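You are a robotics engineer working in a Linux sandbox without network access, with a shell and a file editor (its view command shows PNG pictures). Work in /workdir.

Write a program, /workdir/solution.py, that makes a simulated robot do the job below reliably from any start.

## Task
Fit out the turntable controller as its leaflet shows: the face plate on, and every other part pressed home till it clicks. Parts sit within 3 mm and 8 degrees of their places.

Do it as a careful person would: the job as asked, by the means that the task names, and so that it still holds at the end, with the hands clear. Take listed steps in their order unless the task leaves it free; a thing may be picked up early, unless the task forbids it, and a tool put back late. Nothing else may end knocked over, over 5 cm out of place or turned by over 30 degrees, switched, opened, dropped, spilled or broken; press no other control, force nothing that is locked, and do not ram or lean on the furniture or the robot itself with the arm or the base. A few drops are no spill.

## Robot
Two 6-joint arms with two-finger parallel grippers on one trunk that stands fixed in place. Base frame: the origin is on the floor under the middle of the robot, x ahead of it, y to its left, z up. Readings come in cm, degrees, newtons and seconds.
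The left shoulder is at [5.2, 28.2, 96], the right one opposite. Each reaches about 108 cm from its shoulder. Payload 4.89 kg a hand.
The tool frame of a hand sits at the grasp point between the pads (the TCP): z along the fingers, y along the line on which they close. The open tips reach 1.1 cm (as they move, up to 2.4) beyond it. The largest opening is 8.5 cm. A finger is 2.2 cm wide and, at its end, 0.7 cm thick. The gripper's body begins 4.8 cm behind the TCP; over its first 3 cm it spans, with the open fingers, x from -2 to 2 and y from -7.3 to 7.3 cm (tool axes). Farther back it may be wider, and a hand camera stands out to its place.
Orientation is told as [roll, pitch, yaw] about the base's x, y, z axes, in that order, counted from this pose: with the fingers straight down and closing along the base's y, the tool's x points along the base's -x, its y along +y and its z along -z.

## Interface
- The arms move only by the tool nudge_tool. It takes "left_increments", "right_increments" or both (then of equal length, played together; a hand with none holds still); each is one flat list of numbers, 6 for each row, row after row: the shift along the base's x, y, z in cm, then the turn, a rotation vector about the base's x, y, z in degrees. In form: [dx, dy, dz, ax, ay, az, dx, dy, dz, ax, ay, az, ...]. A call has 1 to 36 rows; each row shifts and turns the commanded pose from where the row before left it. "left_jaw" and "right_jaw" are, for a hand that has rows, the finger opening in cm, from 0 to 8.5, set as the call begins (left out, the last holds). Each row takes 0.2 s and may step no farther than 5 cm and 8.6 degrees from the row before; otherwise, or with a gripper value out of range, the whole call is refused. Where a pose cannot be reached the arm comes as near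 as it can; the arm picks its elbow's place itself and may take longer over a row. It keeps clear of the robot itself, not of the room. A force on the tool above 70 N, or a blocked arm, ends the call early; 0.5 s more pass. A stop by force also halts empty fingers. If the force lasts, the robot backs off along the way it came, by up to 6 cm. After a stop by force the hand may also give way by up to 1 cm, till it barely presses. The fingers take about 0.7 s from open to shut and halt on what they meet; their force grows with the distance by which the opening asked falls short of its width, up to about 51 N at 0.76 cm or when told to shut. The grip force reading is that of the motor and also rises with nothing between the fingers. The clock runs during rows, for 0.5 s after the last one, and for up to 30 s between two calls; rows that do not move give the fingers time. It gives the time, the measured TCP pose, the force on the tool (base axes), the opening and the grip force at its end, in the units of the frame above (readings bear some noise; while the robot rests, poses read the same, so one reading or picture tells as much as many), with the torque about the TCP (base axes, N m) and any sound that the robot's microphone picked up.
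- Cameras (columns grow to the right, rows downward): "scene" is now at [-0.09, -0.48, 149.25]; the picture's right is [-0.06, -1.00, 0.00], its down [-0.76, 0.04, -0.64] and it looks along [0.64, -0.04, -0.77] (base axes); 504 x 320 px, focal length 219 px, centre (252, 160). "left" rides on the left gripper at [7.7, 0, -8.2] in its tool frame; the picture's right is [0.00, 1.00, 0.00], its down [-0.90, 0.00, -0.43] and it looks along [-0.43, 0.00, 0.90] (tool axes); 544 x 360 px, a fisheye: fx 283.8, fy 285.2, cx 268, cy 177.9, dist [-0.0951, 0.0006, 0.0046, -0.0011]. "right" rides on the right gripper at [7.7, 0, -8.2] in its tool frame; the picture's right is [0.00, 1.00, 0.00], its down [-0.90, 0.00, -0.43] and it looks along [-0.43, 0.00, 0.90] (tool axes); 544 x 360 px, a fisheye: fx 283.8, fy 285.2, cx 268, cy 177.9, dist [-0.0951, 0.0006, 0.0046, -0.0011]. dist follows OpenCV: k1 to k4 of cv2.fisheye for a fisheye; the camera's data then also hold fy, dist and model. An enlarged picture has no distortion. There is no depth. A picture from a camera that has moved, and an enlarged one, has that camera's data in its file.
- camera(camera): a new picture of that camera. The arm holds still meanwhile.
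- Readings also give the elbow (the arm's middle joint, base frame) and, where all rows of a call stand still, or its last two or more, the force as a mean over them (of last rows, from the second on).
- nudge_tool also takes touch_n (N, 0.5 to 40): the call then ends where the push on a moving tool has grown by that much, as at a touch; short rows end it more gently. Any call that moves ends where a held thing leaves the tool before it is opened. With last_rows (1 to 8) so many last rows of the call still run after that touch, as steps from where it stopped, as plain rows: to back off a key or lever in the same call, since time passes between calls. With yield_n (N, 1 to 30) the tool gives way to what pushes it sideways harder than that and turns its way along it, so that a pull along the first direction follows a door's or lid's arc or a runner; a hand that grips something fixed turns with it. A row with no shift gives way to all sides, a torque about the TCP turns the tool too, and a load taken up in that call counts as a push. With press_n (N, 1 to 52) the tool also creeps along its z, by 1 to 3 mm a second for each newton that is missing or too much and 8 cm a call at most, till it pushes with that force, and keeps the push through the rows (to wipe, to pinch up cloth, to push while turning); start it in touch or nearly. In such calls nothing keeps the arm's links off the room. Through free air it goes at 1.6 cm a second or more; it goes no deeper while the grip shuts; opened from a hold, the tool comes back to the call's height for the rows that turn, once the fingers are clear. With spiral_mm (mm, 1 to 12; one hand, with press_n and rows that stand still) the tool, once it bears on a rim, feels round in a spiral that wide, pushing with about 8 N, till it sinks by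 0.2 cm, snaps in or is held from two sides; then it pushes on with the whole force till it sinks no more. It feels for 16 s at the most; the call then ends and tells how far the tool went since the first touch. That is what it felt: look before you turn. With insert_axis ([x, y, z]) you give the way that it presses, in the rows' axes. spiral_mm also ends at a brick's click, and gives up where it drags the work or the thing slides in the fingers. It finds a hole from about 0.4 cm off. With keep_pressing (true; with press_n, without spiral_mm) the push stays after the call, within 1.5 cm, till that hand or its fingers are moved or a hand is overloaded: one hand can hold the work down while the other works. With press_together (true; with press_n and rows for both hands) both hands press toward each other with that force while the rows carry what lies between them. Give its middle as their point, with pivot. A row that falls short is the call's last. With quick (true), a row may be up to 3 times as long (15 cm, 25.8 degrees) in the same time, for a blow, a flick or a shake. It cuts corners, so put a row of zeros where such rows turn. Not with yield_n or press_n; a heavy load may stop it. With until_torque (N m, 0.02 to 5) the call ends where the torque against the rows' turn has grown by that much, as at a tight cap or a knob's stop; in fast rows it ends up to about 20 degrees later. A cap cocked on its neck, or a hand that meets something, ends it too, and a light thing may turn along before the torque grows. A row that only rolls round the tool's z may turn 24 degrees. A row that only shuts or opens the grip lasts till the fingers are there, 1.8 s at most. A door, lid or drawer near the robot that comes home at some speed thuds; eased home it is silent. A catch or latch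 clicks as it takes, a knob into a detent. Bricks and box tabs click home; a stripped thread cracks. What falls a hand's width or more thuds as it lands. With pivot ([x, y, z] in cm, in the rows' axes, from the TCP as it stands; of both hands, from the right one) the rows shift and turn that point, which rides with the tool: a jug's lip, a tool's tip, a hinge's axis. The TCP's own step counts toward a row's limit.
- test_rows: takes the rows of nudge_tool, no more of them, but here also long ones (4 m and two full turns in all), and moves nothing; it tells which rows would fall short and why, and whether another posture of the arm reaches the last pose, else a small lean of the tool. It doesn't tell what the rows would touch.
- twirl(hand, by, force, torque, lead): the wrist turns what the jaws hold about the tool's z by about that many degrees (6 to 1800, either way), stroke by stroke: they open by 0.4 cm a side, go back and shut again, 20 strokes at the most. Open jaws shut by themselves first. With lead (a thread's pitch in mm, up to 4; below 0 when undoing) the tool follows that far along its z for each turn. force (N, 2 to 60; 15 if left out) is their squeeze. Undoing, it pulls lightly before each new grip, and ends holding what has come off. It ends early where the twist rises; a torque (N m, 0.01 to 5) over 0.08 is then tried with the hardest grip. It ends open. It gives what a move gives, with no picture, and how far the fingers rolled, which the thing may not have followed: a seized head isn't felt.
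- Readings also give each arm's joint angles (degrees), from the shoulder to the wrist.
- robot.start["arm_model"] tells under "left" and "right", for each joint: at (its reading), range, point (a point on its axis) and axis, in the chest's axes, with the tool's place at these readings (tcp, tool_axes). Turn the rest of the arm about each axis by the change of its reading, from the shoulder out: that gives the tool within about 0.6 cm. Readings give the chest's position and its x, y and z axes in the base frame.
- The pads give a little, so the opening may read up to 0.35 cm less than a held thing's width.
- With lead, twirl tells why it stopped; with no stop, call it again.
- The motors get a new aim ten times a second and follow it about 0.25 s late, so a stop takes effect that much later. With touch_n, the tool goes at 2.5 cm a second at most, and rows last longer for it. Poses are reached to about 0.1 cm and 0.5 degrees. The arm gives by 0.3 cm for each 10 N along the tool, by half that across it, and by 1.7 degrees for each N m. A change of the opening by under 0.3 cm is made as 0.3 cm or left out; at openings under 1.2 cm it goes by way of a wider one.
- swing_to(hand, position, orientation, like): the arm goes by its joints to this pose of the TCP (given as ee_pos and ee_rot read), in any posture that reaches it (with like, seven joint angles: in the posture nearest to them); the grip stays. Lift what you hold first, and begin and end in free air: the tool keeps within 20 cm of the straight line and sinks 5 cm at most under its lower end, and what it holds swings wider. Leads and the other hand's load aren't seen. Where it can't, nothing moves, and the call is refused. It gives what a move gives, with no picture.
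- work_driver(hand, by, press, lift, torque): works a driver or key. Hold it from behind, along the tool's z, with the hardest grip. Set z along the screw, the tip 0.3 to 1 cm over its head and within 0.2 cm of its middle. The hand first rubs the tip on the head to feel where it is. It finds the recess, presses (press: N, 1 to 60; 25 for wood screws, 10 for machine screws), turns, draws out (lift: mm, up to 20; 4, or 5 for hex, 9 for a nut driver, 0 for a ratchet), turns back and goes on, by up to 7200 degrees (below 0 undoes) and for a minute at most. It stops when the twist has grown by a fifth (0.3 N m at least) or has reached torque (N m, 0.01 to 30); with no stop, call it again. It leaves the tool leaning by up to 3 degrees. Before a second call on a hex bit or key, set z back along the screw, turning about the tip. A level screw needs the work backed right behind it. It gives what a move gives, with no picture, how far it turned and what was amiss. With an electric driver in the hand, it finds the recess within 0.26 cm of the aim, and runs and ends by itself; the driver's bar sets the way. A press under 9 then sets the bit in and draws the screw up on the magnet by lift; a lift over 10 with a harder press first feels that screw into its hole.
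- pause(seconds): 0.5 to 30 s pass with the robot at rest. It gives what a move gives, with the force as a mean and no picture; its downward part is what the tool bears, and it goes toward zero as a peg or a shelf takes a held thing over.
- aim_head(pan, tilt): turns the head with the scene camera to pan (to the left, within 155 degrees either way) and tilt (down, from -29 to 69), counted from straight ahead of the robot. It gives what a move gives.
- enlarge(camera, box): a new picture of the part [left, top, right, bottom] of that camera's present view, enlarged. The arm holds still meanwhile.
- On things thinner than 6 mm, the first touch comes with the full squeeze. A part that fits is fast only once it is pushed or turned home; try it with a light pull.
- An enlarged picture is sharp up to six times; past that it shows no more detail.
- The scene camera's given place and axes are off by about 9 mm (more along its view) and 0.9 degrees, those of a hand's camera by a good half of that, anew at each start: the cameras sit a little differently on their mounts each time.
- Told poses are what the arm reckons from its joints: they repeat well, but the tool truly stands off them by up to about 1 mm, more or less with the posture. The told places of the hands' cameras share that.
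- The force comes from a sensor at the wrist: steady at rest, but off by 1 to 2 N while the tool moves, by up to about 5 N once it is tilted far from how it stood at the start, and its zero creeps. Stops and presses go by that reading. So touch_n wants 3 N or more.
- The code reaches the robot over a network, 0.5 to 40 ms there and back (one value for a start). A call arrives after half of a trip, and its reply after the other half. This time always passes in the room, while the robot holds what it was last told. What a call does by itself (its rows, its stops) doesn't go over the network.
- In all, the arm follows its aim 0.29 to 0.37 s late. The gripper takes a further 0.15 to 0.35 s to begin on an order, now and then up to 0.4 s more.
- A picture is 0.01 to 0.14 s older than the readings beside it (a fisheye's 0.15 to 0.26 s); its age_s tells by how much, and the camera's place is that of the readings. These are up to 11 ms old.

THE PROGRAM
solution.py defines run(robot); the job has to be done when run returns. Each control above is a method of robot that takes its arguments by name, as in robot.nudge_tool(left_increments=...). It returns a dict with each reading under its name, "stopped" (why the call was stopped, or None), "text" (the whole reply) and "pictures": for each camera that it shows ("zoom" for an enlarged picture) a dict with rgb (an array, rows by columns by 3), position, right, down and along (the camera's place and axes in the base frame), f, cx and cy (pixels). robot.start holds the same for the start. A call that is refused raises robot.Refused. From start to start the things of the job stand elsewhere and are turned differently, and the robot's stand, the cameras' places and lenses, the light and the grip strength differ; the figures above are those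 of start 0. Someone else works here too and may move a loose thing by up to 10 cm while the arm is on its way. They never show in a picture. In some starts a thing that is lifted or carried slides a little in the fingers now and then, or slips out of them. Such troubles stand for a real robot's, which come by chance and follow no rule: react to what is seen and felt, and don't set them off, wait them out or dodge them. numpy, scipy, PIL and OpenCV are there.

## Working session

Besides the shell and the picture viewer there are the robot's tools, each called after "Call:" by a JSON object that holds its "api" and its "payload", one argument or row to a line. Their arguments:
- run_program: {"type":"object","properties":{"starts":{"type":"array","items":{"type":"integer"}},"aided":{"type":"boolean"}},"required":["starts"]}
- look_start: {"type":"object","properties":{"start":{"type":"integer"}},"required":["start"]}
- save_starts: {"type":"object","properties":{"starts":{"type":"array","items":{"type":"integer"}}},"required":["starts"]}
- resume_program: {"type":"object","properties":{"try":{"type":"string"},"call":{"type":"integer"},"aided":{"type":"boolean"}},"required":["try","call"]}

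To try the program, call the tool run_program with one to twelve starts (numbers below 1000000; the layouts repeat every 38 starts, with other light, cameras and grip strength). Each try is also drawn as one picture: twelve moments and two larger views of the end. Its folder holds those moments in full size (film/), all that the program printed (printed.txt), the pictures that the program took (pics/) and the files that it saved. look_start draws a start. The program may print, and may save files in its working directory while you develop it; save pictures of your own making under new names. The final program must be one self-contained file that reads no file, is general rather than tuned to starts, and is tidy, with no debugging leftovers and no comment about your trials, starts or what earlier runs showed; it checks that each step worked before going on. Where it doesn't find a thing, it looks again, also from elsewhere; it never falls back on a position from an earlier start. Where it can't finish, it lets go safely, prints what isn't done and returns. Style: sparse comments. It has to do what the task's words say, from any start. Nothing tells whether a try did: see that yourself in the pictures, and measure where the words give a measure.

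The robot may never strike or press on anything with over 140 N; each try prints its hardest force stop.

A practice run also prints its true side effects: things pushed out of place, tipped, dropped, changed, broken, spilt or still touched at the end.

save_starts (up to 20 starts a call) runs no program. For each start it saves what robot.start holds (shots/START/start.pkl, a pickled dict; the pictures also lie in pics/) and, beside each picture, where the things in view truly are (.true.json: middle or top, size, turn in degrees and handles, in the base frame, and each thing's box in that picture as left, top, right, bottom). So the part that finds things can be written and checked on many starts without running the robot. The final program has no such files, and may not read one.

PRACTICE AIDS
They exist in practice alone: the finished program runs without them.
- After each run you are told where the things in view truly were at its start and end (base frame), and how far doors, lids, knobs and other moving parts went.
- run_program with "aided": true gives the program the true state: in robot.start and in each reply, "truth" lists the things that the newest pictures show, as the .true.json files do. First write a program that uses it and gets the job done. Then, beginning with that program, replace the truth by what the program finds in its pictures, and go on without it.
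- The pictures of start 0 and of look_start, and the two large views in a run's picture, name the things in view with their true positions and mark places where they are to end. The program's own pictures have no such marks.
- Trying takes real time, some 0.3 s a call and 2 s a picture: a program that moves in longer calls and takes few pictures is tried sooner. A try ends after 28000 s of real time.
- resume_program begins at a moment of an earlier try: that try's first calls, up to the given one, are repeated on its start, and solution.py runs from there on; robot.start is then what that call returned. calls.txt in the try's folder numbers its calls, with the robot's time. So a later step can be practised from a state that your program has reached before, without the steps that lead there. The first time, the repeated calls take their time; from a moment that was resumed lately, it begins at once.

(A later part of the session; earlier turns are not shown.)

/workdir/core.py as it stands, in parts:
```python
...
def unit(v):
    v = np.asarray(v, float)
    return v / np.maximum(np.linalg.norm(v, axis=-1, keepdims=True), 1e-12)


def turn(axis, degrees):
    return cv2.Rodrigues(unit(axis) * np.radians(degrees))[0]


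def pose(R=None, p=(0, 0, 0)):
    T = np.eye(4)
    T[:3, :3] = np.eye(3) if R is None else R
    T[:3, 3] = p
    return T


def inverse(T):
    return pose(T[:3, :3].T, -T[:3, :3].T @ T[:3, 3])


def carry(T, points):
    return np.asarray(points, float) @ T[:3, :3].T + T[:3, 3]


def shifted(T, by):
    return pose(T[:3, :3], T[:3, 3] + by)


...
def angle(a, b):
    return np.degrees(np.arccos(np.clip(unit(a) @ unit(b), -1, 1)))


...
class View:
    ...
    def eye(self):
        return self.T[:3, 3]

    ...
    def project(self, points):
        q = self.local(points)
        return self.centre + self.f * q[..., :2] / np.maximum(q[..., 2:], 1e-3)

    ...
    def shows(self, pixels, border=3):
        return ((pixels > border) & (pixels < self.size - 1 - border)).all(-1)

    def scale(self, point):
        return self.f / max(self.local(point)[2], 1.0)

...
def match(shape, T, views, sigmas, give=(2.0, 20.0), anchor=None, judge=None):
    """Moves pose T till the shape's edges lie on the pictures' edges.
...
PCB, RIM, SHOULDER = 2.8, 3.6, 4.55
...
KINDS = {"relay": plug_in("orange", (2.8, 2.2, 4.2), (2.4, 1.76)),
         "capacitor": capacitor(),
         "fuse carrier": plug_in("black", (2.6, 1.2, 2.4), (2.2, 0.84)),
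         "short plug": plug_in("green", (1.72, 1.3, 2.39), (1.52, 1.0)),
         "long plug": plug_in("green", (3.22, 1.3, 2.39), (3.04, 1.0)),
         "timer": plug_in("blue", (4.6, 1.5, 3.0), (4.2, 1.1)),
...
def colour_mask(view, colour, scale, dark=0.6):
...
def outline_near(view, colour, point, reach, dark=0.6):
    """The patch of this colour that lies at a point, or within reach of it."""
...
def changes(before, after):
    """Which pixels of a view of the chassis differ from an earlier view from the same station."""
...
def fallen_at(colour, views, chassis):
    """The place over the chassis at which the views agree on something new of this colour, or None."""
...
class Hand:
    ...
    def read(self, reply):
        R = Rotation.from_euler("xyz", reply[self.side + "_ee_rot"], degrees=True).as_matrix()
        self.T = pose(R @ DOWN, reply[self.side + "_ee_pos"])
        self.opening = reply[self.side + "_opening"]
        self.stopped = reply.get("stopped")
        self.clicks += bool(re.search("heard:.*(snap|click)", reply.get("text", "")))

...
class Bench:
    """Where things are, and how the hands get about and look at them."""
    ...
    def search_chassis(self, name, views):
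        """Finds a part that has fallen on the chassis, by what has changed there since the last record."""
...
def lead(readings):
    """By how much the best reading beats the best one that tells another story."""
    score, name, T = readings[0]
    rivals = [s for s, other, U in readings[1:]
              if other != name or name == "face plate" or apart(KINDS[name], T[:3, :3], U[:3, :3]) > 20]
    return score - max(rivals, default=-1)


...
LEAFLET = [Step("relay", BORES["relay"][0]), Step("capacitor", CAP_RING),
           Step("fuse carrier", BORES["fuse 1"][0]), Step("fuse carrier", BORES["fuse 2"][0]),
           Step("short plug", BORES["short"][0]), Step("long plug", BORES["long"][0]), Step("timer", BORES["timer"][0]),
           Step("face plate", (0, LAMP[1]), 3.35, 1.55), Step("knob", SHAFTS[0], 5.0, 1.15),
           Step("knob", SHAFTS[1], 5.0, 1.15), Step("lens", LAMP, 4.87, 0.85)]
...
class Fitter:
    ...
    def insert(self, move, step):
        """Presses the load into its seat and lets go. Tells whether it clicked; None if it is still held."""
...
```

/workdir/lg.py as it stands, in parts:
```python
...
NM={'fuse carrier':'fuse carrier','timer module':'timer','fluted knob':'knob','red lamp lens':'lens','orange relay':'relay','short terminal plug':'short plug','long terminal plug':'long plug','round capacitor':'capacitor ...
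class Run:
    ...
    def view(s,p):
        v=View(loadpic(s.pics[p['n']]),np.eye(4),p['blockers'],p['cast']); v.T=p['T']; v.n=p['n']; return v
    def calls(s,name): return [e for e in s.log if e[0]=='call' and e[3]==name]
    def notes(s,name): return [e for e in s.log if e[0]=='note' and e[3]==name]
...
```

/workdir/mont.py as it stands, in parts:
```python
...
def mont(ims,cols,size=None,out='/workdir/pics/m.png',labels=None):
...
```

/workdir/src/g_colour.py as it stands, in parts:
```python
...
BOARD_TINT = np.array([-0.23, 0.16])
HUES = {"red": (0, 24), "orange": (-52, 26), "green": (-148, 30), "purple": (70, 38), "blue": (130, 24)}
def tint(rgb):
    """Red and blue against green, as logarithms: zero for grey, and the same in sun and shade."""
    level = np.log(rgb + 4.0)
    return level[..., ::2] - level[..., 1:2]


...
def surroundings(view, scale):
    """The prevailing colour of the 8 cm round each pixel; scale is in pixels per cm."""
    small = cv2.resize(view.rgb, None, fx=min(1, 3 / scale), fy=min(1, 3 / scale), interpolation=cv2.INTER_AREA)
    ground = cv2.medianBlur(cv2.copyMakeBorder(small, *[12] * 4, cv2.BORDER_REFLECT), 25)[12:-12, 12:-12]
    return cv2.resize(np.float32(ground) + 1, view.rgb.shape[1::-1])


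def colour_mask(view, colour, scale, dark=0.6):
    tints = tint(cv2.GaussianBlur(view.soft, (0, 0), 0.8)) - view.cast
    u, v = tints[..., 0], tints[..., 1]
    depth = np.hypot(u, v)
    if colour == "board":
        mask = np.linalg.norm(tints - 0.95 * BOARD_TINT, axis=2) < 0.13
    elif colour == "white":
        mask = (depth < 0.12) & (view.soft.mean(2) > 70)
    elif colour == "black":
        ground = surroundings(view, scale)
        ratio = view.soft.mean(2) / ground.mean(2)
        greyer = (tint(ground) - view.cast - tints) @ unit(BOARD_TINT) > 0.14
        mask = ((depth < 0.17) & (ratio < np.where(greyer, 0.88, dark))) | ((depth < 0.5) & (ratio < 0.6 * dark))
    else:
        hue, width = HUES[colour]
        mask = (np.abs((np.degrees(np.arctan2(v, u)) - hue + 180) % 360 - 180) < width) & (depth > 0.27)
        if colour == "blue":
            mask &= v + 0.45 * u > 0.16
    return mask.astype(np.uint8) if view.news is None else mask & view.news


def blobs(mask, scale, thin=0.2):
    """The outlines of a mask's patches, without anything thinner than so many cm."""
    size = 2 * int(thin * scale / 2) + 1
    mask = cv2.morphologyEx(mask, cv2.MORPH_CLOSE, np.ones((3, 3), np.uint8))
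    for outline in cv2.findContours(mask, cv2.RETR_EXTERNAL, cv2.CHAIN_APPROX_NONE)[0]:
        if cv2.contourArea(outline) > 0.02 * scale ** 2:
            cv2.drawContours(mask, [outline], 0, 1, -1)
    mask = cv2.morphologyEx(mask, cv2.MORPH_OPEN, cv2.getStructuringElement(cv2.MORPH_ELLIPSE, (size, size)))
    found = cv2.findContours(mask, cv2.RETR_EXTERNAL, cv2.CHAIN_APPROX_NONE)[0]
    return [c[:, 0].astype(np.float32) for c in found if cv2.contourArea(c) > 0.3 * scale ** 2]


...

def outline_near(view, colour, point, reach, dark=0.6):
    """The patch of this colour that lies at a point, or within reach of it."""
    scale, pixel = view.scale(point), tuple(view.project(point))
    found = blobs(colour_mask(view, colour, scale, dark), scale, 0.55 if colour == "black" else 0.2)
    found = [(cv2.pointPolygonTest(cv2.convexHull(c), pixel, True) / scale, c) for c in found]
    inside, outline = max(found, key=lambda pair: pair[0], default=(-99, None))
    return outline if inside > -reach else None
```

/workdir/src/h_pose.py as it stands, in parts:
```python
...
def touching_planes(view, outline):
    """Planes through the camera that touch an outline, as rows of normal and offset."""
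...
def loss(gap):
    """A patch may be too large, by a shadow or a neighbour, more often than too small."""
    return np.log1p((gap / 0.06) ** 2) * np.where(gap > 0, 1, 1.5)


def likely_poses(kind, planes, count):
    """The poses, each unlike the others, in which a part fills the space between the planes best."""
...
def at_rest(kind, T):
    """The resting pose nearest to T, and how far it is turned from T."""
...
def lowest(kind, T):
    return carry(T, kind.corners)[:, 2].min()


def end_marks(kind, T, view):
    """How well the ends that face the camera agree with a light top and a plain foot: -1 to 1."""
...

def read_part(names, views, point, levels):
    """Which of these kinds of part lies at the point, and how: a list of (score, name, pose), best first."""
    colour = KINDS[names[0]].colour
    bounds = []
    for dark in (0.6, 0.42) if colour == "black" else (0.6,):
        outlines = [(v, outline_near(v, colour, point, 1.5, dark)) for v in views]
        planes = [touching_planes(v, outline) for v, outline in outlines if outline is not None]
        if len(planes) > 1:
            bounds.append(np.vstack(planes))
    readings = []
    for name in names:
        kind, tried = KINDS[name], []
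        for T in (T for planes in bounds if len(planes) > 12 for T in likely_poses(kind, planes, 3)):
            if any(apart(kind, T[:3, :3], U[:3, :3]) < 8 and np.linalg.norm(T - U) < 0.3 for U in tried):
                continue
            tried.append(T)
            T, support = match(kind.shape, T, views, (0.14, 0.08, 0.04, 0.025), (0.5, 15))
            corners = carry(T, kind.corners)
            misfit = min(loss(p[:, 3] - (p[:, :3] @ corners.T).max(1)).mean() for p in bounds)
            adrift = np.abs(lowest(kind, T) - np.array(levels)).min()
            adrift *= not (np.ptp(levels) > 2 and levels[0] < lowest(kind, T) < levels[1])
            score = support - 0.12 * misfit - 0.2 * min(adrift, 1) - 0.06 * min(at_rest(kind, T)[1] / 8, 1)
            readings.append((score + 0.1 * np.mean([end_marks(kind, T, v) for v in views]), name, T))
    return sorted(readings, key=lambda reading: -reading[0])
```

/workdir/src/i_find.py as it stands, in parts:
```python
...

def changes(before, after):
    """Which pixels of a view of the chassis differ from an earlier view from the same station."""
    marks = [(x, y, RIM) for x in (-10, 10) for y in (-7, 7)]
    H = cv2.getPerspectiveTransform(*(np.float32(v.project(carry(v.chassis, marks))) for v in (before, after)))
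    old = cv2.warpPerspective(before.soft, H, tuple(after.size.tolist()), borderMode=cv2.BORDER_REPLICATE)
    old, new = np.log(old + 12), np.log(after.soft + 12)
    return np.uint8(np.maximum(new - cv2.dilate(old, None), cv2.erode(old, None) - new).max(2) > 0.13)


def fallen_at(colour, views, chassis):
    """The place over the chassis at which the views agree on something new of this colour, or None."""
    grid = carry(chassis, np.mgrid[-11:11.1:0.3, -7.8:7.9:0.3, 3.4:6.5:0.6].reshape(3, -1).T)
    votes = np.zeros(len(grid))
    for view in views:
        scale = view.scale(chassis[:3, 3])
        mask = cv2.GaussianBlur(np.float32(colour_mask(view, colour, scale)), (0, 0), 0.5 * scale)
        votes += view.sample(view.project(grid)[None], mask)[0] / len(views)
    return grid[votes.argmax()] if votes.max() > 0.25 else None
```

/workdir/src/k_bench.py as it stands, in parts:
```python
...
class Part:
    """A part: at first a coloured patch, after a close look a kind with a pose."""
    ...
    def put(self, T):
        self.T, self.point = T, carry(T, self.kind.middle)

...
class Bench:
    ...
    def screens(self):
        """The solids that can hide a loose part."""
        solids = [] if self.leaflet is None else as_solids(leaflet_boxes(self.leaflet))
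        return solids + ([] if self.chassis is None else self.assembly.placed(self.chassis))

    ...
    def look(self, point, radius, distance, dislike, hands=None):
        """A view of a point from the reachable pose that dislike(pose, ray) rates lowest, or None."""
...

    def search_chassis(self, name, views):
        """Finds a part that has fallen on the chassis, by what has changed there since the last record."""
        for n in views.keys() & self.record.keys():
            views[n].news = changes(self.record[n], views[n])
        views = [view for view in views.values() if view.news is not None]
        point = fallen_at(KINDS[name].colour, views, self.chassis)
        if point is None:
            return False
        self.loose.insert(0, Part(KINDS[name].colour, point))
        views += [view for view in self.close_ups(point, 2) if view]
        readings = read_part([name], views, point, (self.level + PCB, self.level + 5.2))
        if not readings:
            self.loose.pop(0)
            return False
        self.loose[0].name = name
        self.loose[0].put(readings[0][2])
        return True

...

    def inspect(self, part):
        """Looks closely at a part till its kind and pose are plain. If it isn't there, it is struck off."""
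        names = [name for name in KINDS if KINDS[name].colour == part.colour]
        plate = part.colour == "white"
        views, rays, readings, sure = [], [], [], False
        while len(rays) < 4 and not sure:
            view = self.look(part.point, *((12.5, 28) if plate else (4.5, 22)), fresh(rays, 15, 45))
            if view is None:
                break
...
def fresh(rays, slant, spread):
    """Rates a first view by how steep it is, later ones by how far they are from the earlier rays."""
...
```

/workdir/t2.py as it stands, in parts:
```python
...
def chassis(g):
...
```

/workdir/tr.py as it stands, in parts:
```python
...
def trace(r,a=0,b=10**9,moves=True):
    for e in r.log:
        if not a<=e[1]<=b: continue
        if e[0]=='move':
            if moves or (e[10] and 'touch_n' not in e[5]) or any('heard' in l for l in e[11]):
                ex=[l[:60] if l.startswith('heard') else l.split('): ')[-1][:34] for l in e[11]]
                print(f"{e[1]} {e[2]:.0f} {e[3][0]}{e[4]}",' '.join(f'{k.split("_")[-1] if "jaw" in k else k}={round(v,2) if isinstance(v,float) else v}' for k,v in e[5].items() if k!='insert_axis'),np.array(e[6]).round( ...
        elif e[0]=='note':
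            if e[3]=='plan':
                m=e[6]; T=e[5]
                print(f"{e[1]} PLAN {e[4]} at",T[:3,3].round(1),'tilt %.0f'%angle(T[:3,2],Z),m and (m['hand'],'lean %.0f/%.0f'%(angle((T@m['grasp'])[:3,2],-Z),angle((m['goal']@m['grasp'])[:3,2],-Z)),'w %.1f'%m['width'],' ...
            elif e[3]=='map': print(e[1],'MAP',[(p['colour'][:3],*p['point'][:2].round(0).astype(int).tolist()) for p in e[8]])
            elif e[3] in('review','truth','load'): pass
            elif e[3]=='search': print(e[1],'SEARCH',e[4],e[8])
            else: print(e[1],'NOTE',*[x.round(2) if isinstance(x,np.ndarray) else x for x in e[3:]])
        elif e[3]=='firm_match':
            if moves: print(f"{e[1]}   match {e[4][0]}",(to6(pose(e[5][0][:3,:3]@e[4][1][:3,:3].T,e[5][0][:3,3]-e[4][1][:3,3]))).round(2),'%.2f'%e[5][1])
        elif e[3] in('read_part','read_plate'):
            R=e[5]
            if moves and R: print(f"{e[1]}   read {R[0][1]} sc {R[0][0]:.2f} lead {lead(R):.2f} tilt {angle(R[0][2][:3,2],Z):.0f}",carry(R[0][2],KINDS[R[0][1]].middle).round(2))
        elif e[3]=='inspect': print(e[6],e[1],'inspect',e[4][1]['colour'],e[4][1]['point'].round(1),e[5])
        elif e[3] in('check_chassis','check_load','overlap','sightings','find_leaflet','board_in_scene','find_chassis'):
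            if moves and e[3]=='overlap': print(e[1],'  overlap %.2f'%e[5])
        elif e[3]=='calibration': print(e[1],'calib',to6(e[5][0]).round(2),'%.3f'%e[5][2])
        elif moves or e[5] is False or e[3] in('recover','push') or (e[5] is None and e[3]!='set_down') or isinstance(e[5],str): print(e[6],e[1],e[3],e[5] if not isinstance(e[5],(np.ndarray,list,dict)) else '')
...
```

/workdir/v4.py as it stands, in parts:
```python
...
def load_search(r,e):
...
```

View /workdir/pics/m.png

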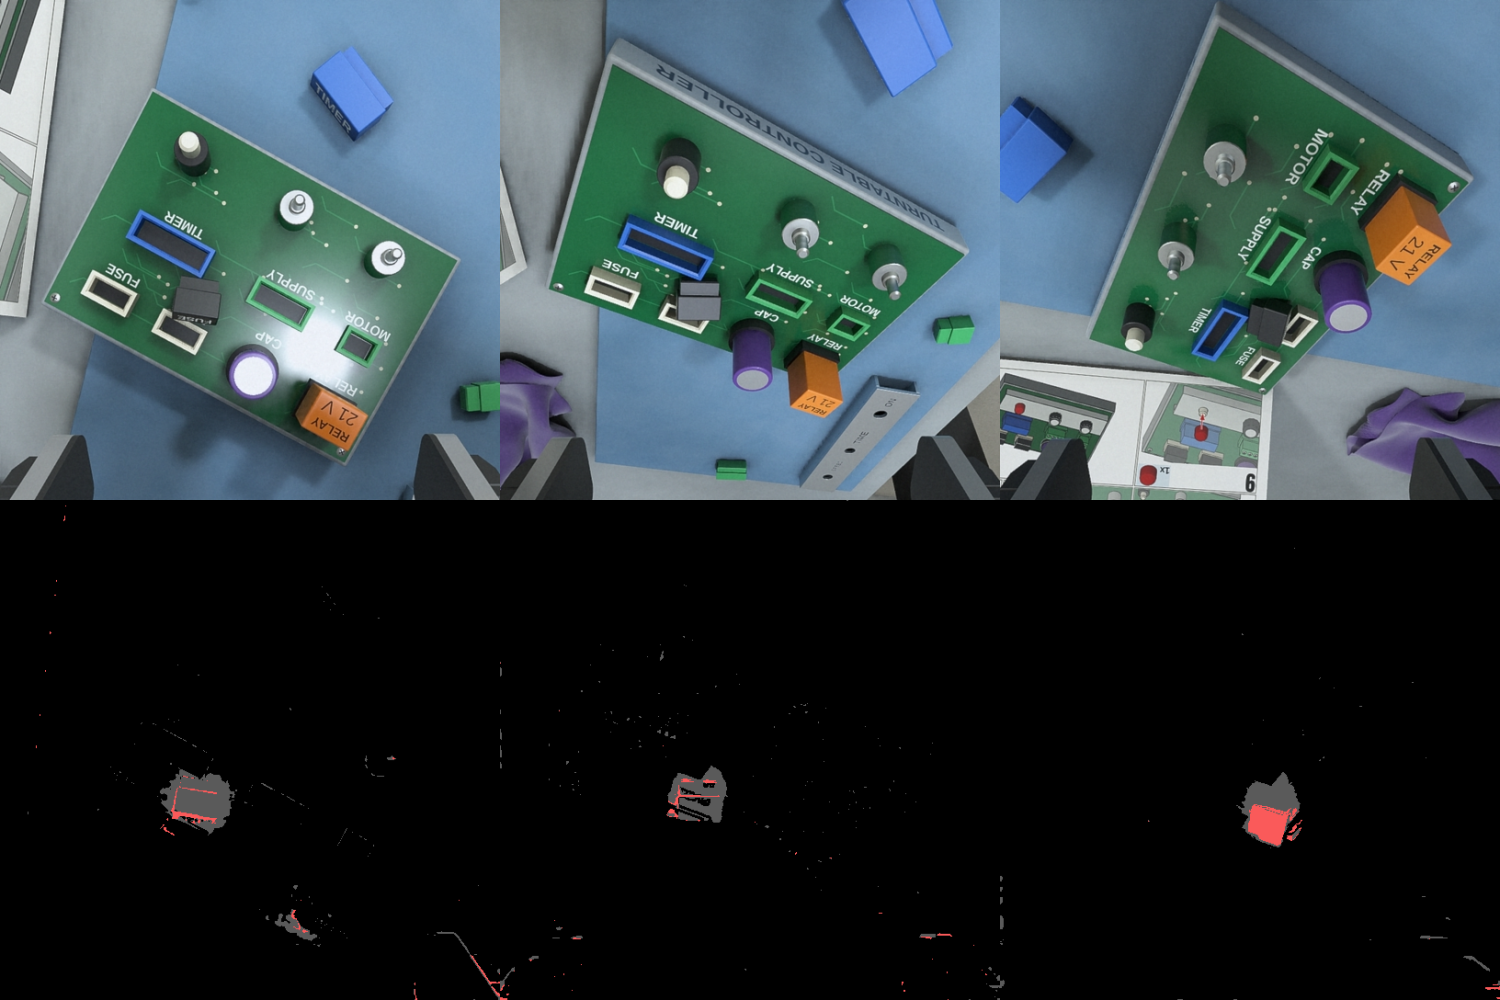

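```bash
cd /workdir && sed -i "s/print(e\[1\],'MAP',\[/print(e[1],'MAP',len(e[8]),[/; s/for p in e\[8\]\])/for p in e[8][:0]])/; s/elif e\[3\]=='inspect': print(/elif e[3]=='inspect': (moves or e[5]) and print(/; s/elif e\[3\] in('review','truth','load')/elif e[3] in('review','truth','load','short')/" tr.py && python3 tr.py 2 | cut -c1-170 | tail -32; echo; python3 tr.py 3 | cut -c1-170 | grep -v "press_n" | tail -75
```

```text
132 PLAN capacitor at [48.4 25.6 76.2] tilt 91 ('left', 'lean 38/52', 'w 2.5', 'gape 4.2', 'board 0', array([50.9, 24.2, 74.9])) cpu 0.6
151 PLAN capacitor at [50.8 24.2 74.9] tilt 0 ('left', 'lean 0/0', 'w 2.5', 'gape 4.2', 'seat', array([66.4,  5.1, 77.7])) cpu 2.6
166 NOTE DROP capacitor
164 166 line_up Slipped()
161 166 insert Slipped()
177 SEARCH capacitor True
168 177 recover None
178 PLAN capacitor at [66.5  5.3 78.6] tilt 14 ('left', 'lean 14/0', 'w 2.5', 'gape 4.2', 'seat', array([66.4,  5.1, 77.7])) cpu 2.2
196 278 l6 press_n=27 [66.5   4.99 81.48] [ 0.  1. 95.] F [-8.  4. 27.] w 2.43 heard: snap
209 NOTE check capacitor True False True (array([0.01, 0.06, 0.31]), 0.86)
209 215 inspect black [ 67.8 -15.9  75.5] True
215 221 inspect black [ 84.7 -15.5  75.5] True
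236 calib [-0.45 -0.28 -0.84  0.45 -0.24  0.06] 0.010
237 PLAN fuse carrier at [ 83.5 -15.1  75.6] tilt 89 ('right', 'lean 2/0', 'w 2.6', 'gape 4.3', 'board 90', array([44.1,  3.8, 75.5])) cpu 0.9
257 PLAN fuse carrier at [44.2  3.8 75.5] tilt 90 ('right', 'lean 45/45', 'w 2.6', 'gape 4.3', 'board 0', array([45.1,  4.4, 74.9])) cpu 0.1
277 PLAN fuse carrier at [45.1  4.4 74.9] tilt 0 ('right', 'lean 0/0', 'w 1.2', 'gape 2.9', 'seat', array([69.9,  1.7, 77.7])) cpu 0.2
291 NOTE DROP fuse carrier
287 291 insert Slipped()
310 SEARCH fuse carrier False
328 MAP 20 []
293 328 recover None
328 334 inspect black [ 71.8 -27.1  75.5] True
337 PLAN fuse carrier at [ 72.6 -26.1  75.5] tilt 90 ('right', 'lean 30/60', 'w 2.6', 'gape 4.3', 'board 0', array([45.2,  1.6, 74.9])) cpu 0.1
356 PLAN fuse carrier at [45.1  1.6 74.9] tilt 0 ('right', 'lean 0/0', 'w 1.2', 'gape 2.9', 'seat', array([69.8,  1.7, 77.7])) cpu 0.3
377 550 r6 press_n=27 [70.04  1.6  81.35] [ -1.   2. -44.] F [-8. -7. 27.] w 1.24 heard: snap
392 NOTE check fuse carrier True False True (array([ 0.04, -0.01,  1.83]), 0.78)
398 404 inspect black [ 93.6 -11.8  75.5] True
476 MAP 15 []
533 533 fallen_at None
533 SEARCH fuse carrier False
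551 MAP 14 []
641 MAP 14 []

441 NOTE check fuse carrier True False True (array([ 0.06, -0.  ,  2.26]), 0.73)
441 447 inspect black [ 86.8 -11.   75.5] True
447 453 inspect black [ 72.8 -15.4  75.5] True
454 PLAN fuse carrier at [ 72.  -16.5  75.3] tilt 88 ('left', 'lean 2/0', 'w 2.4', 'gape 4.1', 'board 90', array([56.4, 12.5, 75.5])) cpu 0.5
473 PLAN fuse carrier at [56.4 12.5 75.5] tilt 90 ('left', 'lean 30/60', 'w 2.6', 'gape 4.3', 'board 0', array([56.8, 13.6, 74.9])) cpu 0.2
493 PLAN fuse carrier at [56.8 13.6 74.9] tilt 0 ('left', 'lean 0/0', 'w 1.2', 'gape 2.9', 'seat', array([83.3,  3.7, 77.6])) cpu 0.2
507 NOTE DROP fuse carrier
503 507 insert Slipped()
524 SEARCH fuse carrier True
509 524 recover None
525 PLAN fuse carrier at [84.3  2.6 79.4] tilt 81 ('left', 'lean 26/60', 'w 1.2', 'gape 2.9', 'board 0', array([51.1, 13.6, 74.9])) cpu 0.2
544 PLAN fuse carrier at [51.1 13.6 74.9] tilt 0 ('left', 'lean 0/0', 'w 1.2', 'gape 2.9', 'seat', array([83.3,  3.7, 77.6])) cpu 0.2
568 569 line_up None
554 569 insert None
578 588 inspect black [51.1 13.6 75.7] True
578 588 recover None
599 PLAN fuse carrier at [50.7 15.9 76.1] tilt 91 ('left', 'lean 38/52', 'w 1.2', 'gape 2.9', 'board 0', array([51.1, 13.6, 74.9])) cpu 0.2
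618 PLAN fuse carrier at [51.1 13.6 74.9] tilt 0 ('left', 'lean 0/0', 'w 1.2', 'gape 2.9', 'seat', array([83.3,  3.7, 77.6])) cpu 0.2
651 NOTE check fuse carrier True False True (array([0.06, 0.02, 2.68]), 0.75)
651 657 inspect green [61.1 22.1 75.5] True
658 PLAN short plug at [59.9 21.9 75.4] tilt 90 ('left', 'lean 45/45', 'w 1.7', 'gape 3.4', 'board 0', array([62.4, 19.3, 74.9])) cpu 0.1
677 PLAN short plug at [62.5 19.3 74.9] tilt 0 ('left', 'lean 0/0', 'w 1.3', 'gape 3.0', 'seat', array([70.3, 10.7, 77.6])) cpu 0.3
695 NOTE DROP short plug
687 695 insert Slipped()
713 SEARCH short plug True
697 713 recover None
714 PLAN short plug at [70.2  8.6 78.3] tilt 91 ('left', 'lean 2/0', 'w 1.7', 'gape 3.4', 'board 90', array([61.8, 18.8, 75.5])) cpu 0.5
733 PLAN short plug at [61.8 18.9 75.5] tilt 90 ('left', 'lean 30/60', 'w 1.7', 'gape 3.4', 'board 0', array([56.8, 13.6, 74.9])) cpu 0.3
753 PLAN short plug at [56.7 13.6 74.9] tilt 0 ('left', 'lean 0/0', 'w 1.3', 'gape 3.0', 'seat', array([70.3, 10.7, 77.6])) cpu 0.2
786 NOTE check short plug True False True (array([0.04, 0.03, 0.97]), 0.69)
786 792 inspect green [62.  31.3 75.5] True
793 PLAN long plug at [62.6 30.2 75.4] tilt 89 ('left', 'lean 8/8', 'w 3.2', 'gape 4.9', 'board 90', array([63.2, 18.4, 75.5])) cpu 0.7
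812 PLAN long plug at [63.2 18.4 75.5] tilt 90 ('left', 'lean 30/60', 'w 3.2', 'gape 4.9', 'board 0', array([58.2, 15.1, 74.9])) cpu 0.2
832 PLAN long plug at [58.3 15.1 74.9] tilt 0 ('left', 'lean 0/0', 'w 1.3', 'gape 3.0', 'seat', array([74. ,  7. , 77.6])) cpu 0.3
846 NOTE DROP long plug
842 846 insert Slipped()
863 SEARCH long plug True
848 863 recover None
863 870 push True
880 NOTE check long plug True True True (array([0.05, 0.  , 1.68]), 0.74)
880 886 inspect blue [83.9 -7.7 75.5] True
887 PLAN timer at [82.8 -8.7 75.5] tilt 90 ('left', 'lean 8/8', 'w 3.0', 'gape 4.7', 'board 90', array([55.8, 12.5, 75.6])) cpu 0.4
906 PLAN timer at [55.8 12.5 75.6] tilt 90 ('left', 'lean 30/60', 'w 4.6', 'gape 6.3', 'board 0', array([56.8, 13.6, 74.9])) cpu 0.2
926 PLAN timer at [56.7 13.5 74.9] tilt 0 ('left', 'lean 0/0', 'w 1.5', 'gape 3.2', 'seat', array([79.1,  1.9, 77.6])) cpu 0.2
943 NOTE DROP timer
939 943 line_up Slipped()
936 943 insert Slipped()
961 SEARCH timer True
945 961 recover None
961 969 push True
979 NOTE check timer True True True (array([ 0.08, -0.02,  1.83]), 0.76)
979 985 inspect white [58.3  3.7 75.6] True
986 PLAN face plate at [58.2  3.6 74.8] tilt 1 ('left', 'lean 1/0', 'w 4.0', 'gape 5.7', 'seat', array([72. ,  1.9, 78.1])) cpu 0.1
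1002 NOTE DROP face plate
998 1002 line_up Slipped()
995 1002 insert Slipped()
1020 SEARCH face plate True
1004 1020 recover None
1020 PLAN face plate at [72.   2.1 79.4] tilt 177 None cpu 0.1
1035 SEARCH face plate True
1020 1035 recover None
1036 PLAN face plate at [72.1  2.2 78.2] tilt 7 ('left', 'lean 7/0', 'w 4.0', 'gape 5.7', 'seat', array([72.1,  1.9, 78.1])) cpu 0.2
1045 1065 insert None
1089 SEARCH face plate True
1073 1089 recover None
1098 PLAN face plate at [72.8  3.  80.2] tilt 132 None cpu 0.0
1107 1107 fallen_at None
1107 SEARCH face plate False
1125 MAP 5 []
1098 1125 recover None
1143 MAP 8 []
1152 1152 fallen_at None
1152 SEARCH face plate False
1170 MAP 10 []
1188 MAP 5 []
```

```bash
cd /workdir && cat > v5.py <<'E'
from v4 import *
import time
def cases(pats):
    for d in sorted(sum((glob.glob(p) for p in pats),[])):
        try: r=Run(d)
        except Exception: continue
        for e in r.notes('search'):
            if len(e)<11: continue
            C=e[7]['chassis']; fitted=[carry(C,p['point']) for p in e[7]['fitted']]
            ts=[t for x in r.notes('truth') if e[9]-10<=x[1]<=e[1] for t in x[4]] or e[10]
            ts=[t for t in ts if NM.get(t['name'])==e[4] and (np.abs(carry(inverse(C),t['centre'])[:2])<(11.5,8)).all() and t['centre'][2]>77 and all(np.linalg.norm(f-t['centre'])>.5 for f in fitted)]
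            close=[c for c in r.calls('read_part')+r.calls('read_plate') if e[9]<=c[1]<=e[1]]
            close=[p for p in (close[0][4][1 if close[0][3]=='read_part' else 0] if close else []) if p['n']>e[9]]
            yield r,e,(ts[-1] if ts else None),close
def judge(name,T,t):
    k=KINDS[name]; off=np.linalg.norm(carry(T,k.middle)-t['centre']); tilt=angle(T[:3,2],Z)
    return off<.25 and abs(tilt-t['tilt'])<8, f"off {off:.2f} tilt {tilt:.0f}/{t['tilt']}"
if __name__=='__main__':
    good=n=0
    for r,e,t,close in cases(sys.argv[1:]):
        rec,now,st=load_search(r,e); name=e[4]; b=Bench.__new__(Bench); b.record=rec; b.chassis=st['chassis']; b.board=st['board']; b.loose=[]
        def close_ups(point,count):
            for p in close:
                v=r.view(p); v.news=np.zeros(v.rgb.shape[:2],np.uint8); yield v
        b.close_ups=close_ups; t0=time.time()
        import core; got=[]; _rp=core.read_part
        core.read_part=lambda *a,**k:(got.append(_rp(*a,**k)),got[-1])[1]
        ok=b.search_chassis(name,now); core.read_part=_rp
        res=judge(name,b.loose[0].T,t) if ok and t else (not ok and not t,'found' if ok else 'none')
        n+=1; good+=res[0]
        print(r.d[5:],e[1],name,len(close),res[1],'sc %.2f lead %.2f'%(got[-1][0][0],lead(got[-1])) if got and got[-1] else '','%.0fs'%(time.time()-t0),'' if res[0] else 'BAD',t and not res[0] and (t['centre'],t['tilt']) or '')
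    print(good,n)
E
python3 v5.py 'runs/018_*' 'runs/014_*'
```

```text
018_start0 105 relay 2 off 0.09 tilt 2/2 sc 0.58 lead 0.39 1s  
018_start0 228 capacitor 2 off 0.04 tilt 1/1 sc 0.83 lead 0.45 1s  
018_start0 302 fuse carrier 0 none  0s BAD ([72.4, 2.0, 78.6], 70)
018_start0 491 fuse carrier 0 none  0s BAD ([71.9, 1.5, 78.3], 90)
018_start2 107 relay 2 off 0.16 tilt 2/2 sc 0.36 lead 0.11 1s  
018_start2 177 capacitor 0 off 0.13 tilt 14/14 sc 0.67 lead 0.37 1s  
018_start2 310 fuse carrier 2 none  1s BAD ([59.7, 2.7, 78.9], 0)
018_start2 533 fuse carrier 0 none  0s BAD ([59.7, 2.8, 78.9], 0)
018_start3 102 relay 2 none  0s  
018_start3 282 capacitor 2 off 0.08 tilt 0/0 sc 0.47 lead 0.31 1s  
018_start3 357 fuse carrier 2 found sc -0.25 lead 0.01 1s BAD 
018_start3 524 fuse carrier 2 off 0.08 tilt 81/17 sc 0.22 lead 0.04 1s BAD ([83.4, 3.3, 79.6], 17)
018_start3 713 short plug 2 off 0.15 tilt 91/90 sc 0.16 lead 0.26 1s  
018_start3 863 long plug 2 off 0.14 tilt 1/1 sc 0.36 lead 0.17 1s  
018_start3 961 timer 2 off 0.09 tilt 4/4 sc 0.28 lead 0.23 1s  
018_start3 1020 face plate 2 off 0.44 tilt 177/0 sc -0.06 lead 0.15 1s BAD ([72.0, 1.9, 79.0], 0)
018_start3 1035 face plate 2 off 0.38 tilt 7/0 sc -0.26 lead 0.01 1s BAD ([72.0, 1.9, 79.0], 0)
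018_start3 1089 face plate 2 off 0.04 tilt 132/49 sc 0.05 lead 0.27 1s BAD ([72.4, 2.6, 79.7], 49)
018_start3 1107 face plate 0 none  0s BAD ([72.4, 2.6, 79.7], 49)
018_start3 1152 face plate 0 none  0s BAD ([72.4, 2.6, 79.7], 49)
018_start34 1432 lens 2 off 0.10 tilt 88/88 sc 0.67 lead 0.36 0s  
018_start8 124 relay 2 off 0.12 tilt 2/3 sc 0.48 lead 0.31 1s  
018_start8 199 capacitor 2 off 0.12 tilt 1/1 sc 0.75 lead 0.48 1s  
018_start8 361 fuse carrier 2 off 0.17 tilt 4/5 sc 0.26 lead 0.16 1s  
018_start8 450 fuse carrier 0 none  0s  
018_start8 598 short plug 2 off 0.45 tilt 107/112 sc -0.29 lead 0.02 1s BAD ([73.4, -13.2, 78.8], 112)
018_start8 723 long plug 2 off 0.24 tilt 175/3 sc 0.07 lead 0.10 1s BAD ([78.1, -10.1, 79.7], 3)
018_start8 880 timer 2 off 0.16 tilt 91/90 sc 0.17 lead 0.39 1s  
018_start8 970 face plate 2 off 0.15 tilt 24/25 sc 0.44 lead 0.09 1s  
018_start8 1027 knob 0 off 0.14 tilt 1/0 sc 0.72 lead 0.38 1s  
018_start8 1069 knob 0 off 0.19 tilt 0/0 sc 0.73 lead 0.33 1s  
018_start8 1123 lens 2 off 0.16 tilt 1/0 sc 0.66 lead 0.16 1s  
19 32
```

```bash
cd /workdir && cat > v6.py <<'E'
from v5 import *
ims=[]
for spec in sys.argv[1:]:
    d,n=spec.split(':')
    for r,e,t,close in cases(['runs/'+d]):
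        if e[1]!=int(n): continue
        rec,now,st=load_search(r,e); colour=KINDS[e[4]].colour
        for k in now: now[k].news=changes(rec[k],now[k])
        p=np.array(t['centre']) if t else fallen_at(colour,list(now.values()),st['chassis'])
        row=[]
        for v in list(now.values())+[r.view(c) for c in close]:
            s=v.scale(p); c=v.project(p); M=np.array([[30/s,0,110-30/s*c[0]],[0,30/s,110-30/s*c[1]]])
            im=cv2.warpAffine(v.rgb[:,:,::-1],M,(220,220)); 
            if v.news is not None:
                o=outline_near(v,colour,p,1.5)
                im2=im.copy()
                m=cv2.warpAffine(colour_mask(v,colour,s)*255,M,(220,220)); nw=cv2.warpAffine(v.news*255,M,(220,220))
                im2[nw>128]=(im2[nw>128]*.5+(90,0,0)); im2[m>128]=(im[m>128]*.5+(0,0,120))
                if o is not None: cv2.polylines(im2,[np.int32(cv2.convexHull(o)[:,0]@M[:,:2].T+M[:,2])],True,(0,255,255),1)
                row+=[im,im2]
            else: row.append(im)
        ims+=(row+[0*row[0]]*8)[:8]
mont.mont(ims,8,(200,200))
E
python3 v6.py 018_start2:310 018_start3:357 018_start3:524 018_start8:598 018_start8:723 018_start3:713
```

```text
(no output)
```

View /workdir/pics/m.png

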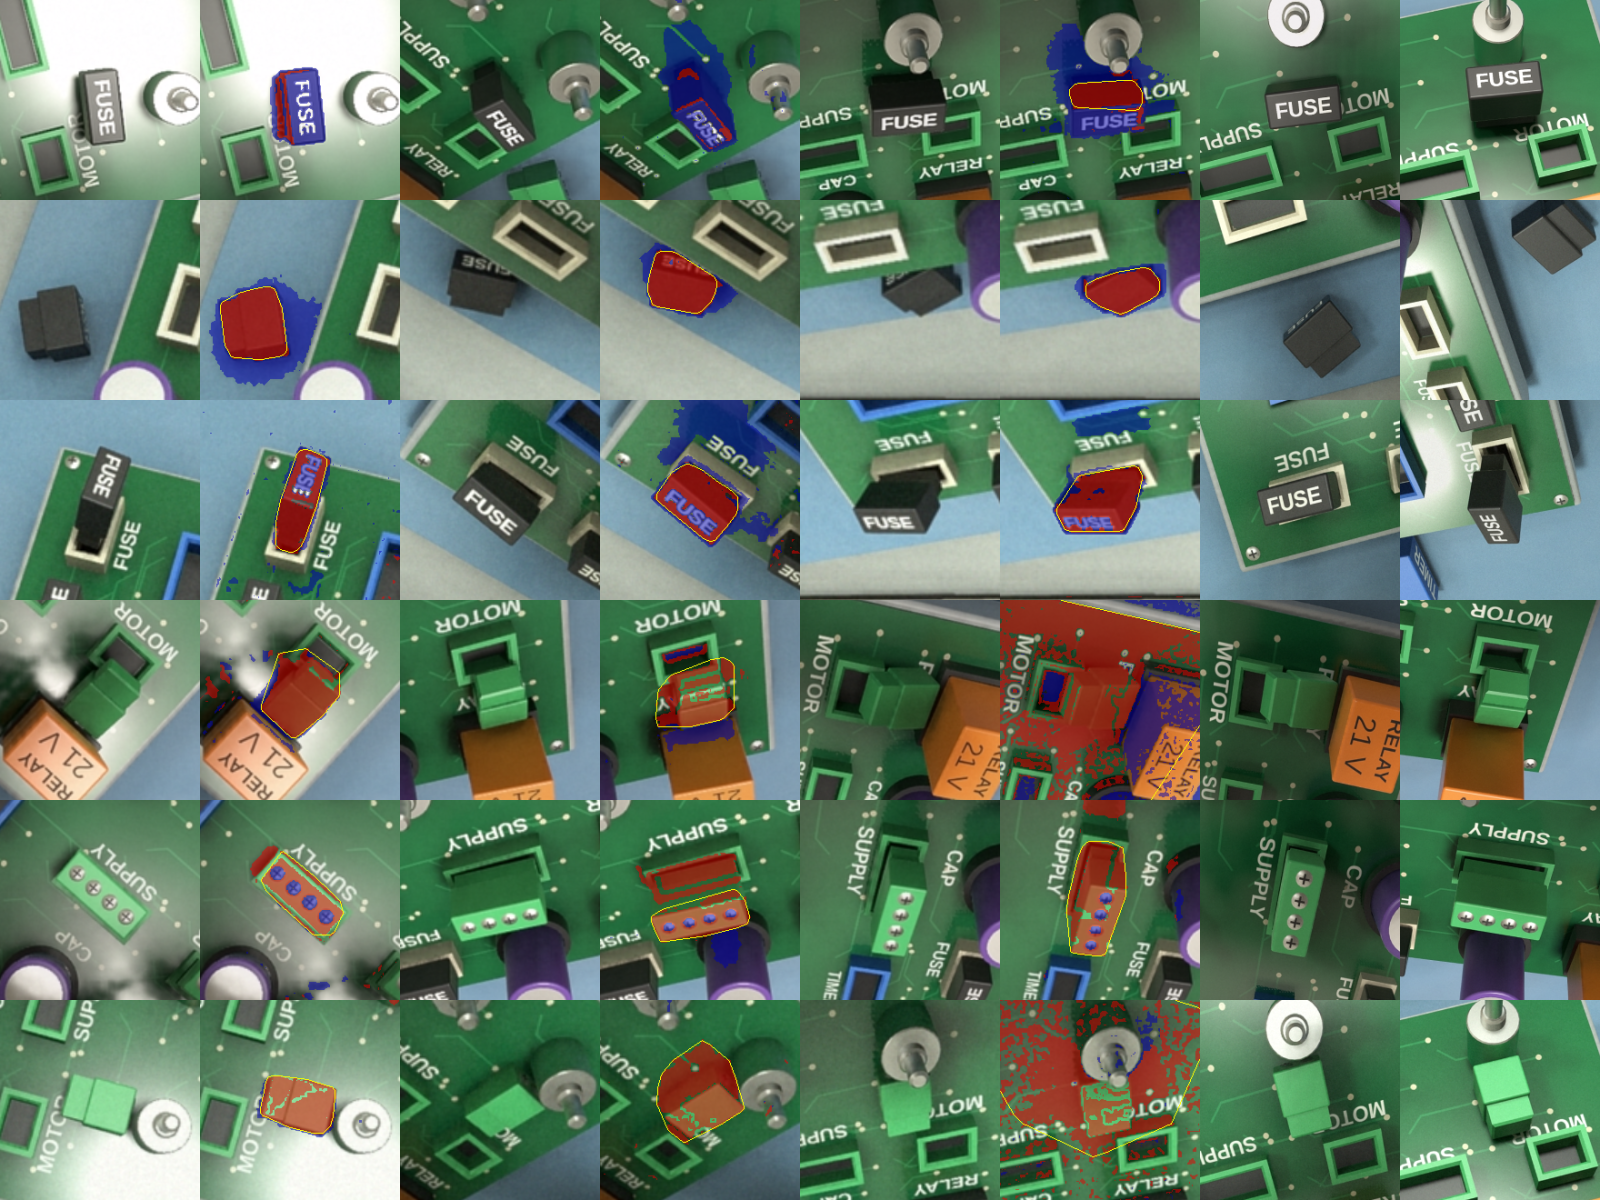

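```bash
cd /workdir && cp -r src src_v2 && cat > ed.py <<'E'
def sub(p,a,b):
    s=open(p).read(); assert s.count(a)==1,(p,a,s.count(a)); open(p,'w').write(s.replace(a,b))
def between(p,a,b,new):
    s=open(p).read(); i=s.index(a); j=len(s) if b is None else s.index(b,i); open(p,'w').write(s[:i]+new+s[j:])
E
python3 - <<'E'
from ed import *
between('src/g_colour.py','def colour_mask','def blobs','''def colour_mask(view, colour, scale, strict=False):
    """The pixels of a colour; in a view that tells what is new, only the new ones. Strict leaves out shadows."""
    tints = tint(cv2.GaussianBlur(view.soft, (0, 0), 0.8)) - view.cast
    u, v = tints[..., 0], tints[..., 1]
    depth = np.hypot(u, v)
    if colour == "board":
        mask = np.linalg.norm(tints - 0.95 * BOARD_TINT, axis=2) < 0.13
    elif colour in ("white", "black") and view.news is not None:
        mask = (depth < 0.22) | (view.soft.max(2) < 24 if colour == "black" else v > 0)
    elif colour == "white":
        mask = (depth < 0.12) & (view.soft.mean(2) > 70)
    elif colour == "black":
        ground, dark = surroundings(view, scale), 0.42 if strict else 0.6
        ratio = view.soft.mean(2) / ground.mean(2)
        greyer = (tint(ground) - view.cast - tints) @ unit(BOARD_TINT) > 0.14
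        mask = ((depth < 0.17) & (ratio < np.where(greyer, 0.88, dark))) | ((depth < 0.5) & (ratio < 0.6 * dark))
    else:
        hue, width = HUES[colour]
        mask = (np.abs((np.degrees(np.arctan2(v, u)) - hue + 180) % 360 - 180) < width) & (depth > 0.27)
        if colour == "blue":
            mask &= v + 0.45 * u > 0.16
    return np.uint8(mask if view.news is None else mask & (view.news > strict))


''')
sub('src/g_colour.py','def outline_near(view, colour, point, reach, dark=0.6)','def outline_near(view, colour, point, reach, strict=False)')
sub('src/g_colour.py','colour_mask(view, colour, scale, dark), scale','colour_mask(view, colour, scale, strict), scale')
between('src/i_find.py','def changes',None,'''def changes(before, after):
    """How a view differs from an earlier one from the same station: 1 where it may be by a shadow, else 2."""
    marks = [(x, y, RIM) for x in (-10, 10) for y in (-7, 7)]
    H = cv2.getPerspectiveTransform(*(np.float32(v.project(carry(v.chassis, marks))) for v in (before, after)))
    old = cv2.warpPerspective(before.soft, H, tuple(after.size.tolist()), borderMode=cv2.BORDER_REPLICATE)
    old, new = np.log(old + 12), np.log(after.soft + 12)
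    old += np.median(new - old, axis=(0, 1))
    changed = np.abs(new - np.clip(new, cv2.erode(old, None), cv2.dilate(old, None))).max(2) > 0.13
    dimmed = old - new
    shadow = (dimmed.min(2) > 0) & (dimmed.max(2) < 0.9) & (np.ptp(tint(np.exp(new)) - tint(np.exp(old)), axis=2) < 9)
    shadow &= np.linalg.norm(tint(np.maximum(np.exp(new) - 12, 0)) - tint(np.maximum(np.exp(old) - 12, 0)), axis=2) < 0.2
    news = np.uint8(changed) + (changed & ~shadow)
    size = 2 * int(0.2 * after.scale(after.chassis[:3, 3])) + 1
    news = cv2.morphologyEx(news, cv2.MORPH_OPEN, np.ones((3, 3), np.uint8))
    return cv2.morphologyEx(news, cv2.MORPH_CLOSE, np.ones((size, size), np.uint8))


def fallen_at(colour, views, chassis):
    """The place on or beside the chassis at which the views agree on something new of this colour, or None."""
    grid = np.mgrid[-15:15.1:0.3, -12:12.1:0.3, 0.7:6.8:0.55].reshape(3, -1).T
    over = (np.abs(grid[:, :2]) < (11, 7.7)).all(1)
    grid = carry(chassis, grid[np.where(over, grid[:, 2] > PCB + 0.4, grid[:, 2] < 2)])
    votes = np.zeros(len(grid))
    for view in views:
        scale = view.scale(chassis[:3, 3])
        mask = sum(0.5 * colour_mask(view, colour, scale, strict) for strict in (False, True))
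        pixels = view.project(grid)
        column, row = np.int32(np.clip(pixels, 0, view.size - 1)).T
        votes += np.sqrt(cv2.GaussianBlur(mask, (0, 0), 0.5 * scale)[row, column]) * view.shows(pixels) / len(views)
    return grid[votes.argmax()] if votes.max() > 0.45 else None
''')
between('src/h_pose.py','def read_part',None,'''def twins(kind, T):
    """The poses that give a part much the same outline as pose T."""
    turns = [np.eye(3), turn(X, 180)]
    if kind.colour == "white":
        turns += [turn(Y, 180), turn(Z, 180)]
    elif not kind.round and abs(kind.size[0] - kind.size[2]) < 0.9:
        turns += [turn(Y, 90), turn(Y, -90)]
    return [T @ pose(R, kind.middle - R @ kind.middle) for R in turns]


def read_part(names, views, point, levels, guesses=()):
    """Which of these kinds of part lies at the point, and how: a list of (score, name, pose), best first.

    levels: the heights on which it may rest. Guesses come with a part that fell among the chassis' fittings.
    """
    colour, fallen = KINDS[names[0]].colour, bool(guesses)
    bounds = []
    for strict in (False, True) if colour == "black" or fallen else (False,):
        outlines = [(v, outline_near(v, colour, point, 1.5, strict)) for v in views]
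        planes = [touching_planes(v, outline) for v, outline in outlines if outline is not None]
        if len(planes) > 1 and sum(map(len, planes)) > 12:
            bounds.append(np.vstack(planes))
    readings = []
    for name in names:
        kind, tried = KINDS[name], []
        starts = [T for planes in bounds for T in likely_poses(kind, planes, 3)]
        if fallen:
            starts = [U for T in starts for U in twins(kind, T) if colour != "white" or U[2, 2] > 0]
            starts += [T for T in guesses if np.linalg.norm(carry(T, kind.middle) - point) < kind.radius + 0.5]
        for T in starts:
            if any(np.linalg.norm(T - U) < 0.2 for U in tried):
                continue
            tried.append(T)
            T, support = match(kind.shape, T, views, (0.25, 0.14, 0.08, 0.04, 0.025)[not fallen:], (0.5, 15))
            corners = carry(T, kind.corners)
            misfit = min((loss(p[:, 3] - (p[:, :3] @ corners.T).max(1)).mean() for p in bounds), default=3)
            adrift = np.abs(lowest(kind, T) - np.array(levels)).min()
            adrift *= not (fallen and levels[0] < lowest(kind, T) < levels[1])
            score = support - (0.06 if fallen else 0.12) * misfit - 0.2 * min(adrift, 1)
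            score -= (0.02 if fallen else 0.06) * min(at_rest(kind, T)[1] / 8, 1)
            readings.append((score + 0.1 * np.mean([end_marks(kind, T, v) for v in views]), name, T))
    return sorted(readings, key=lambda reading: -reading[0])
''')
between('src/k_bench.py','    def search_chassis','    def inspect','''    def search_chassis(self, name, views, guesses):
        """Finds a part that has fallen on the chassis, by what has changed there since the last record."""
        for n in views.keys() & self.record.keys():
            views[n].news = changes(self.record[n], views[n])
        views = [view for view in views.values() if view.news is not None]
        point = fallen_at(KINDS[name].colour, views, self.chassis)
        if point is None:
            return False
        part = Part(KINDS[name].colour, point)
        self.loose.insert(0, part)
        if name != "face plate" and point[2] < self.level + PCB:
            return self.inspect(part)
        views += self.close_ups(point, KINDS[name].radius)
        readings = read_part([name], views, point, (self.level + PCB * (name != "face plate"), self.level + 5.2), guesses)
        if not readings:
            self.loose.pop(0)
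            return False
        part.name = name
        part.put(readings[0][2])
        return True

    def close_ups(self, point, size):
        rays = []
        for _ in range(3):
            view = self.look(point, size + 2.5, 22 if size < 5 else 28, fresh(rays, 15, 45))
            if view:
                rays.append(unit(point - view.eye))
                view.news = np.zeros(view.rgb.shape[:2], np.uint8)
                view.blockers += self.screens()
                yield view

''')
sub('v5.py',"ok=b.search_chassis(name,now)","b.inspect=lambda p:print('   beside',p.point.round(1)); C=b.chassis; step=[s for s in LEAFLET][len(st['fitted'])]; ok=b.search_chassis(name,now,[C@shifted(step.seat,u*step.depth*Z) for u in (0,.5,1)])")
sub('v6.py',"o=outline_near(v,colour,p,1.5)","o=outline_near(v,colour,p,1.5); o2=outline_near(v,colour,p,1.5,True)")
sub('v6.py',"                row+=[im,im2]","                if o2 is not None: cv2.polylines(im2,[np.int32(cv2.convexHull(o2)[:,0]@M[:,:2].T+M[:,2])],True,(255,0,255),1)\n                row+=[im,im2]")
sub('v6.py',"v.news*255","np.uint8(v.news>0)*255")
E
python3 build.py && python3 v5.py 'runs/018_*' && python3 v6.py 018_start2:310 018_start0:302 018_start3:524 018_start8:598 018_start8:723 018_start3:713
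```

```text
018_start0 105 relay 2 off 0.09 tilt 2/2 sc 0.66 lead 0.31 2s  
018_start0 228 capacitor 2 off 0.04 tilt 1/1 sc 0.84 lead 0.44 2s  
018_start0 302 fuse carrier 0 off 0.08 tilt 76/70 sc 0.42 lead 0.18 2s  
018_start0 491 fuse carrier 0 none  0s BAD ([71.9, 1.5, 78.3], 90)
018_start2 107 relay 2 off 0.16 tilt 2/2 sc 0.46 lead 0.12 2s  
018_start2 177 capacitor 0 off 0.13 tilt 14/14 sc 0.80 lead 0.36 1s  
018_start2 310 fuse carrier 2 off 0.14 tilt 1/0 sc 0.48 lead 0.20 3s  
018_start2 533 fuse carrier 0 none  0s BAD ([59.7, 2.8, 78.9], 0)
   beside [79.6 17.7 76.6]
018_start3 102 relay 2 none  0s  
018_start3 282 capacitor 2 off 0.08 tilt 0/0 sc 0.61 lead 0.34 2s  
   beside [83.1 11.4 76. ]
018_start3 357 fuse carrier 2 none  0s  
018_start3 524 fuse carrier 2 off 0.10 tilt 18/17 sc 0.43 lead 0.12 4s  
018_start3 713 short plug 2 off 0.15 tilt 91/90 sc 0.49 lead 0.24 3s  
018_start3 863 long plug 2 off 0.15 tilt 2/1 sc 0.55 lead 0.18 4s  
018_start3 961 timer 2 off 0.09 tilt 4/4 sc 0.48 lead 0.27 2s  
018_start3 1020 face plate 2 off 0.04 tilt 1/0 sc 0.70 lead 0.00 2s  
018_start3 1035 face plate 2 off 0.06 tilt 1/0 sc 0.66 lead 0.00 2s  
018_start3 1089 face plate 2 off 15.10 tilt 2/49 sc -0.32 lead 0.00 2s BAD ([72.4, 2.6, 79.7], 49)
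018_start3 1107 face plate 0 none  0s BAD ([72.4, 2.6, 79.7], 49)
018_start3 1152 face plate 0 none  0s BAD ([72.4, 2.6, 79.7], 49)
018_start34 1432 lens 2 off 0.10 tilt 88/88 sc 0.71 lead 0.30 1s  
018_start8 124 relay 2 off 0.12 tilt 2/3 sc 0.57 lead 0.33 2s  
018_start8 199 capacitor 2 off 0.13 tilt 1/1 sc 0.79 lead 0.43 2s  
018_start8 361 fuse carrier 2 off 0.17 tilt 4/5 sc 0.51 lead 0.18 4s  
   beside [87.7  0.4 76.1]
018_start8 450 fuse carrier 0 none  0s  
018_start8 598 short plug 2 off 0.15 tilt 112/112 sc 0.45 lead 0.17 4s  
018_start8 723 long plug 2 off 0.16 tilt 3/3 sc 0.55 lead 0.28 4s  
018_start8 880 timer 2 off 0.16 tilt 91/90 sc 0.42 lead 0.34 2s  
018_start8 970 face plate 2 off 0.15 tilt 24/25 sc 0.63 lead 0.00 3s  
018_start8 1027 knob 0 off 0.14 tilt 1/0 sc 0.79 lead 0.37 2s  
018_start8 1069 knob 0 off 0.19 tilt 0/0 sc 0.85 lead 0.38 2s  
018_start8 1123 lens 2 off 0.16 tilt 1/0 sc 0.72 lead 0.15 1s  
27 32
```

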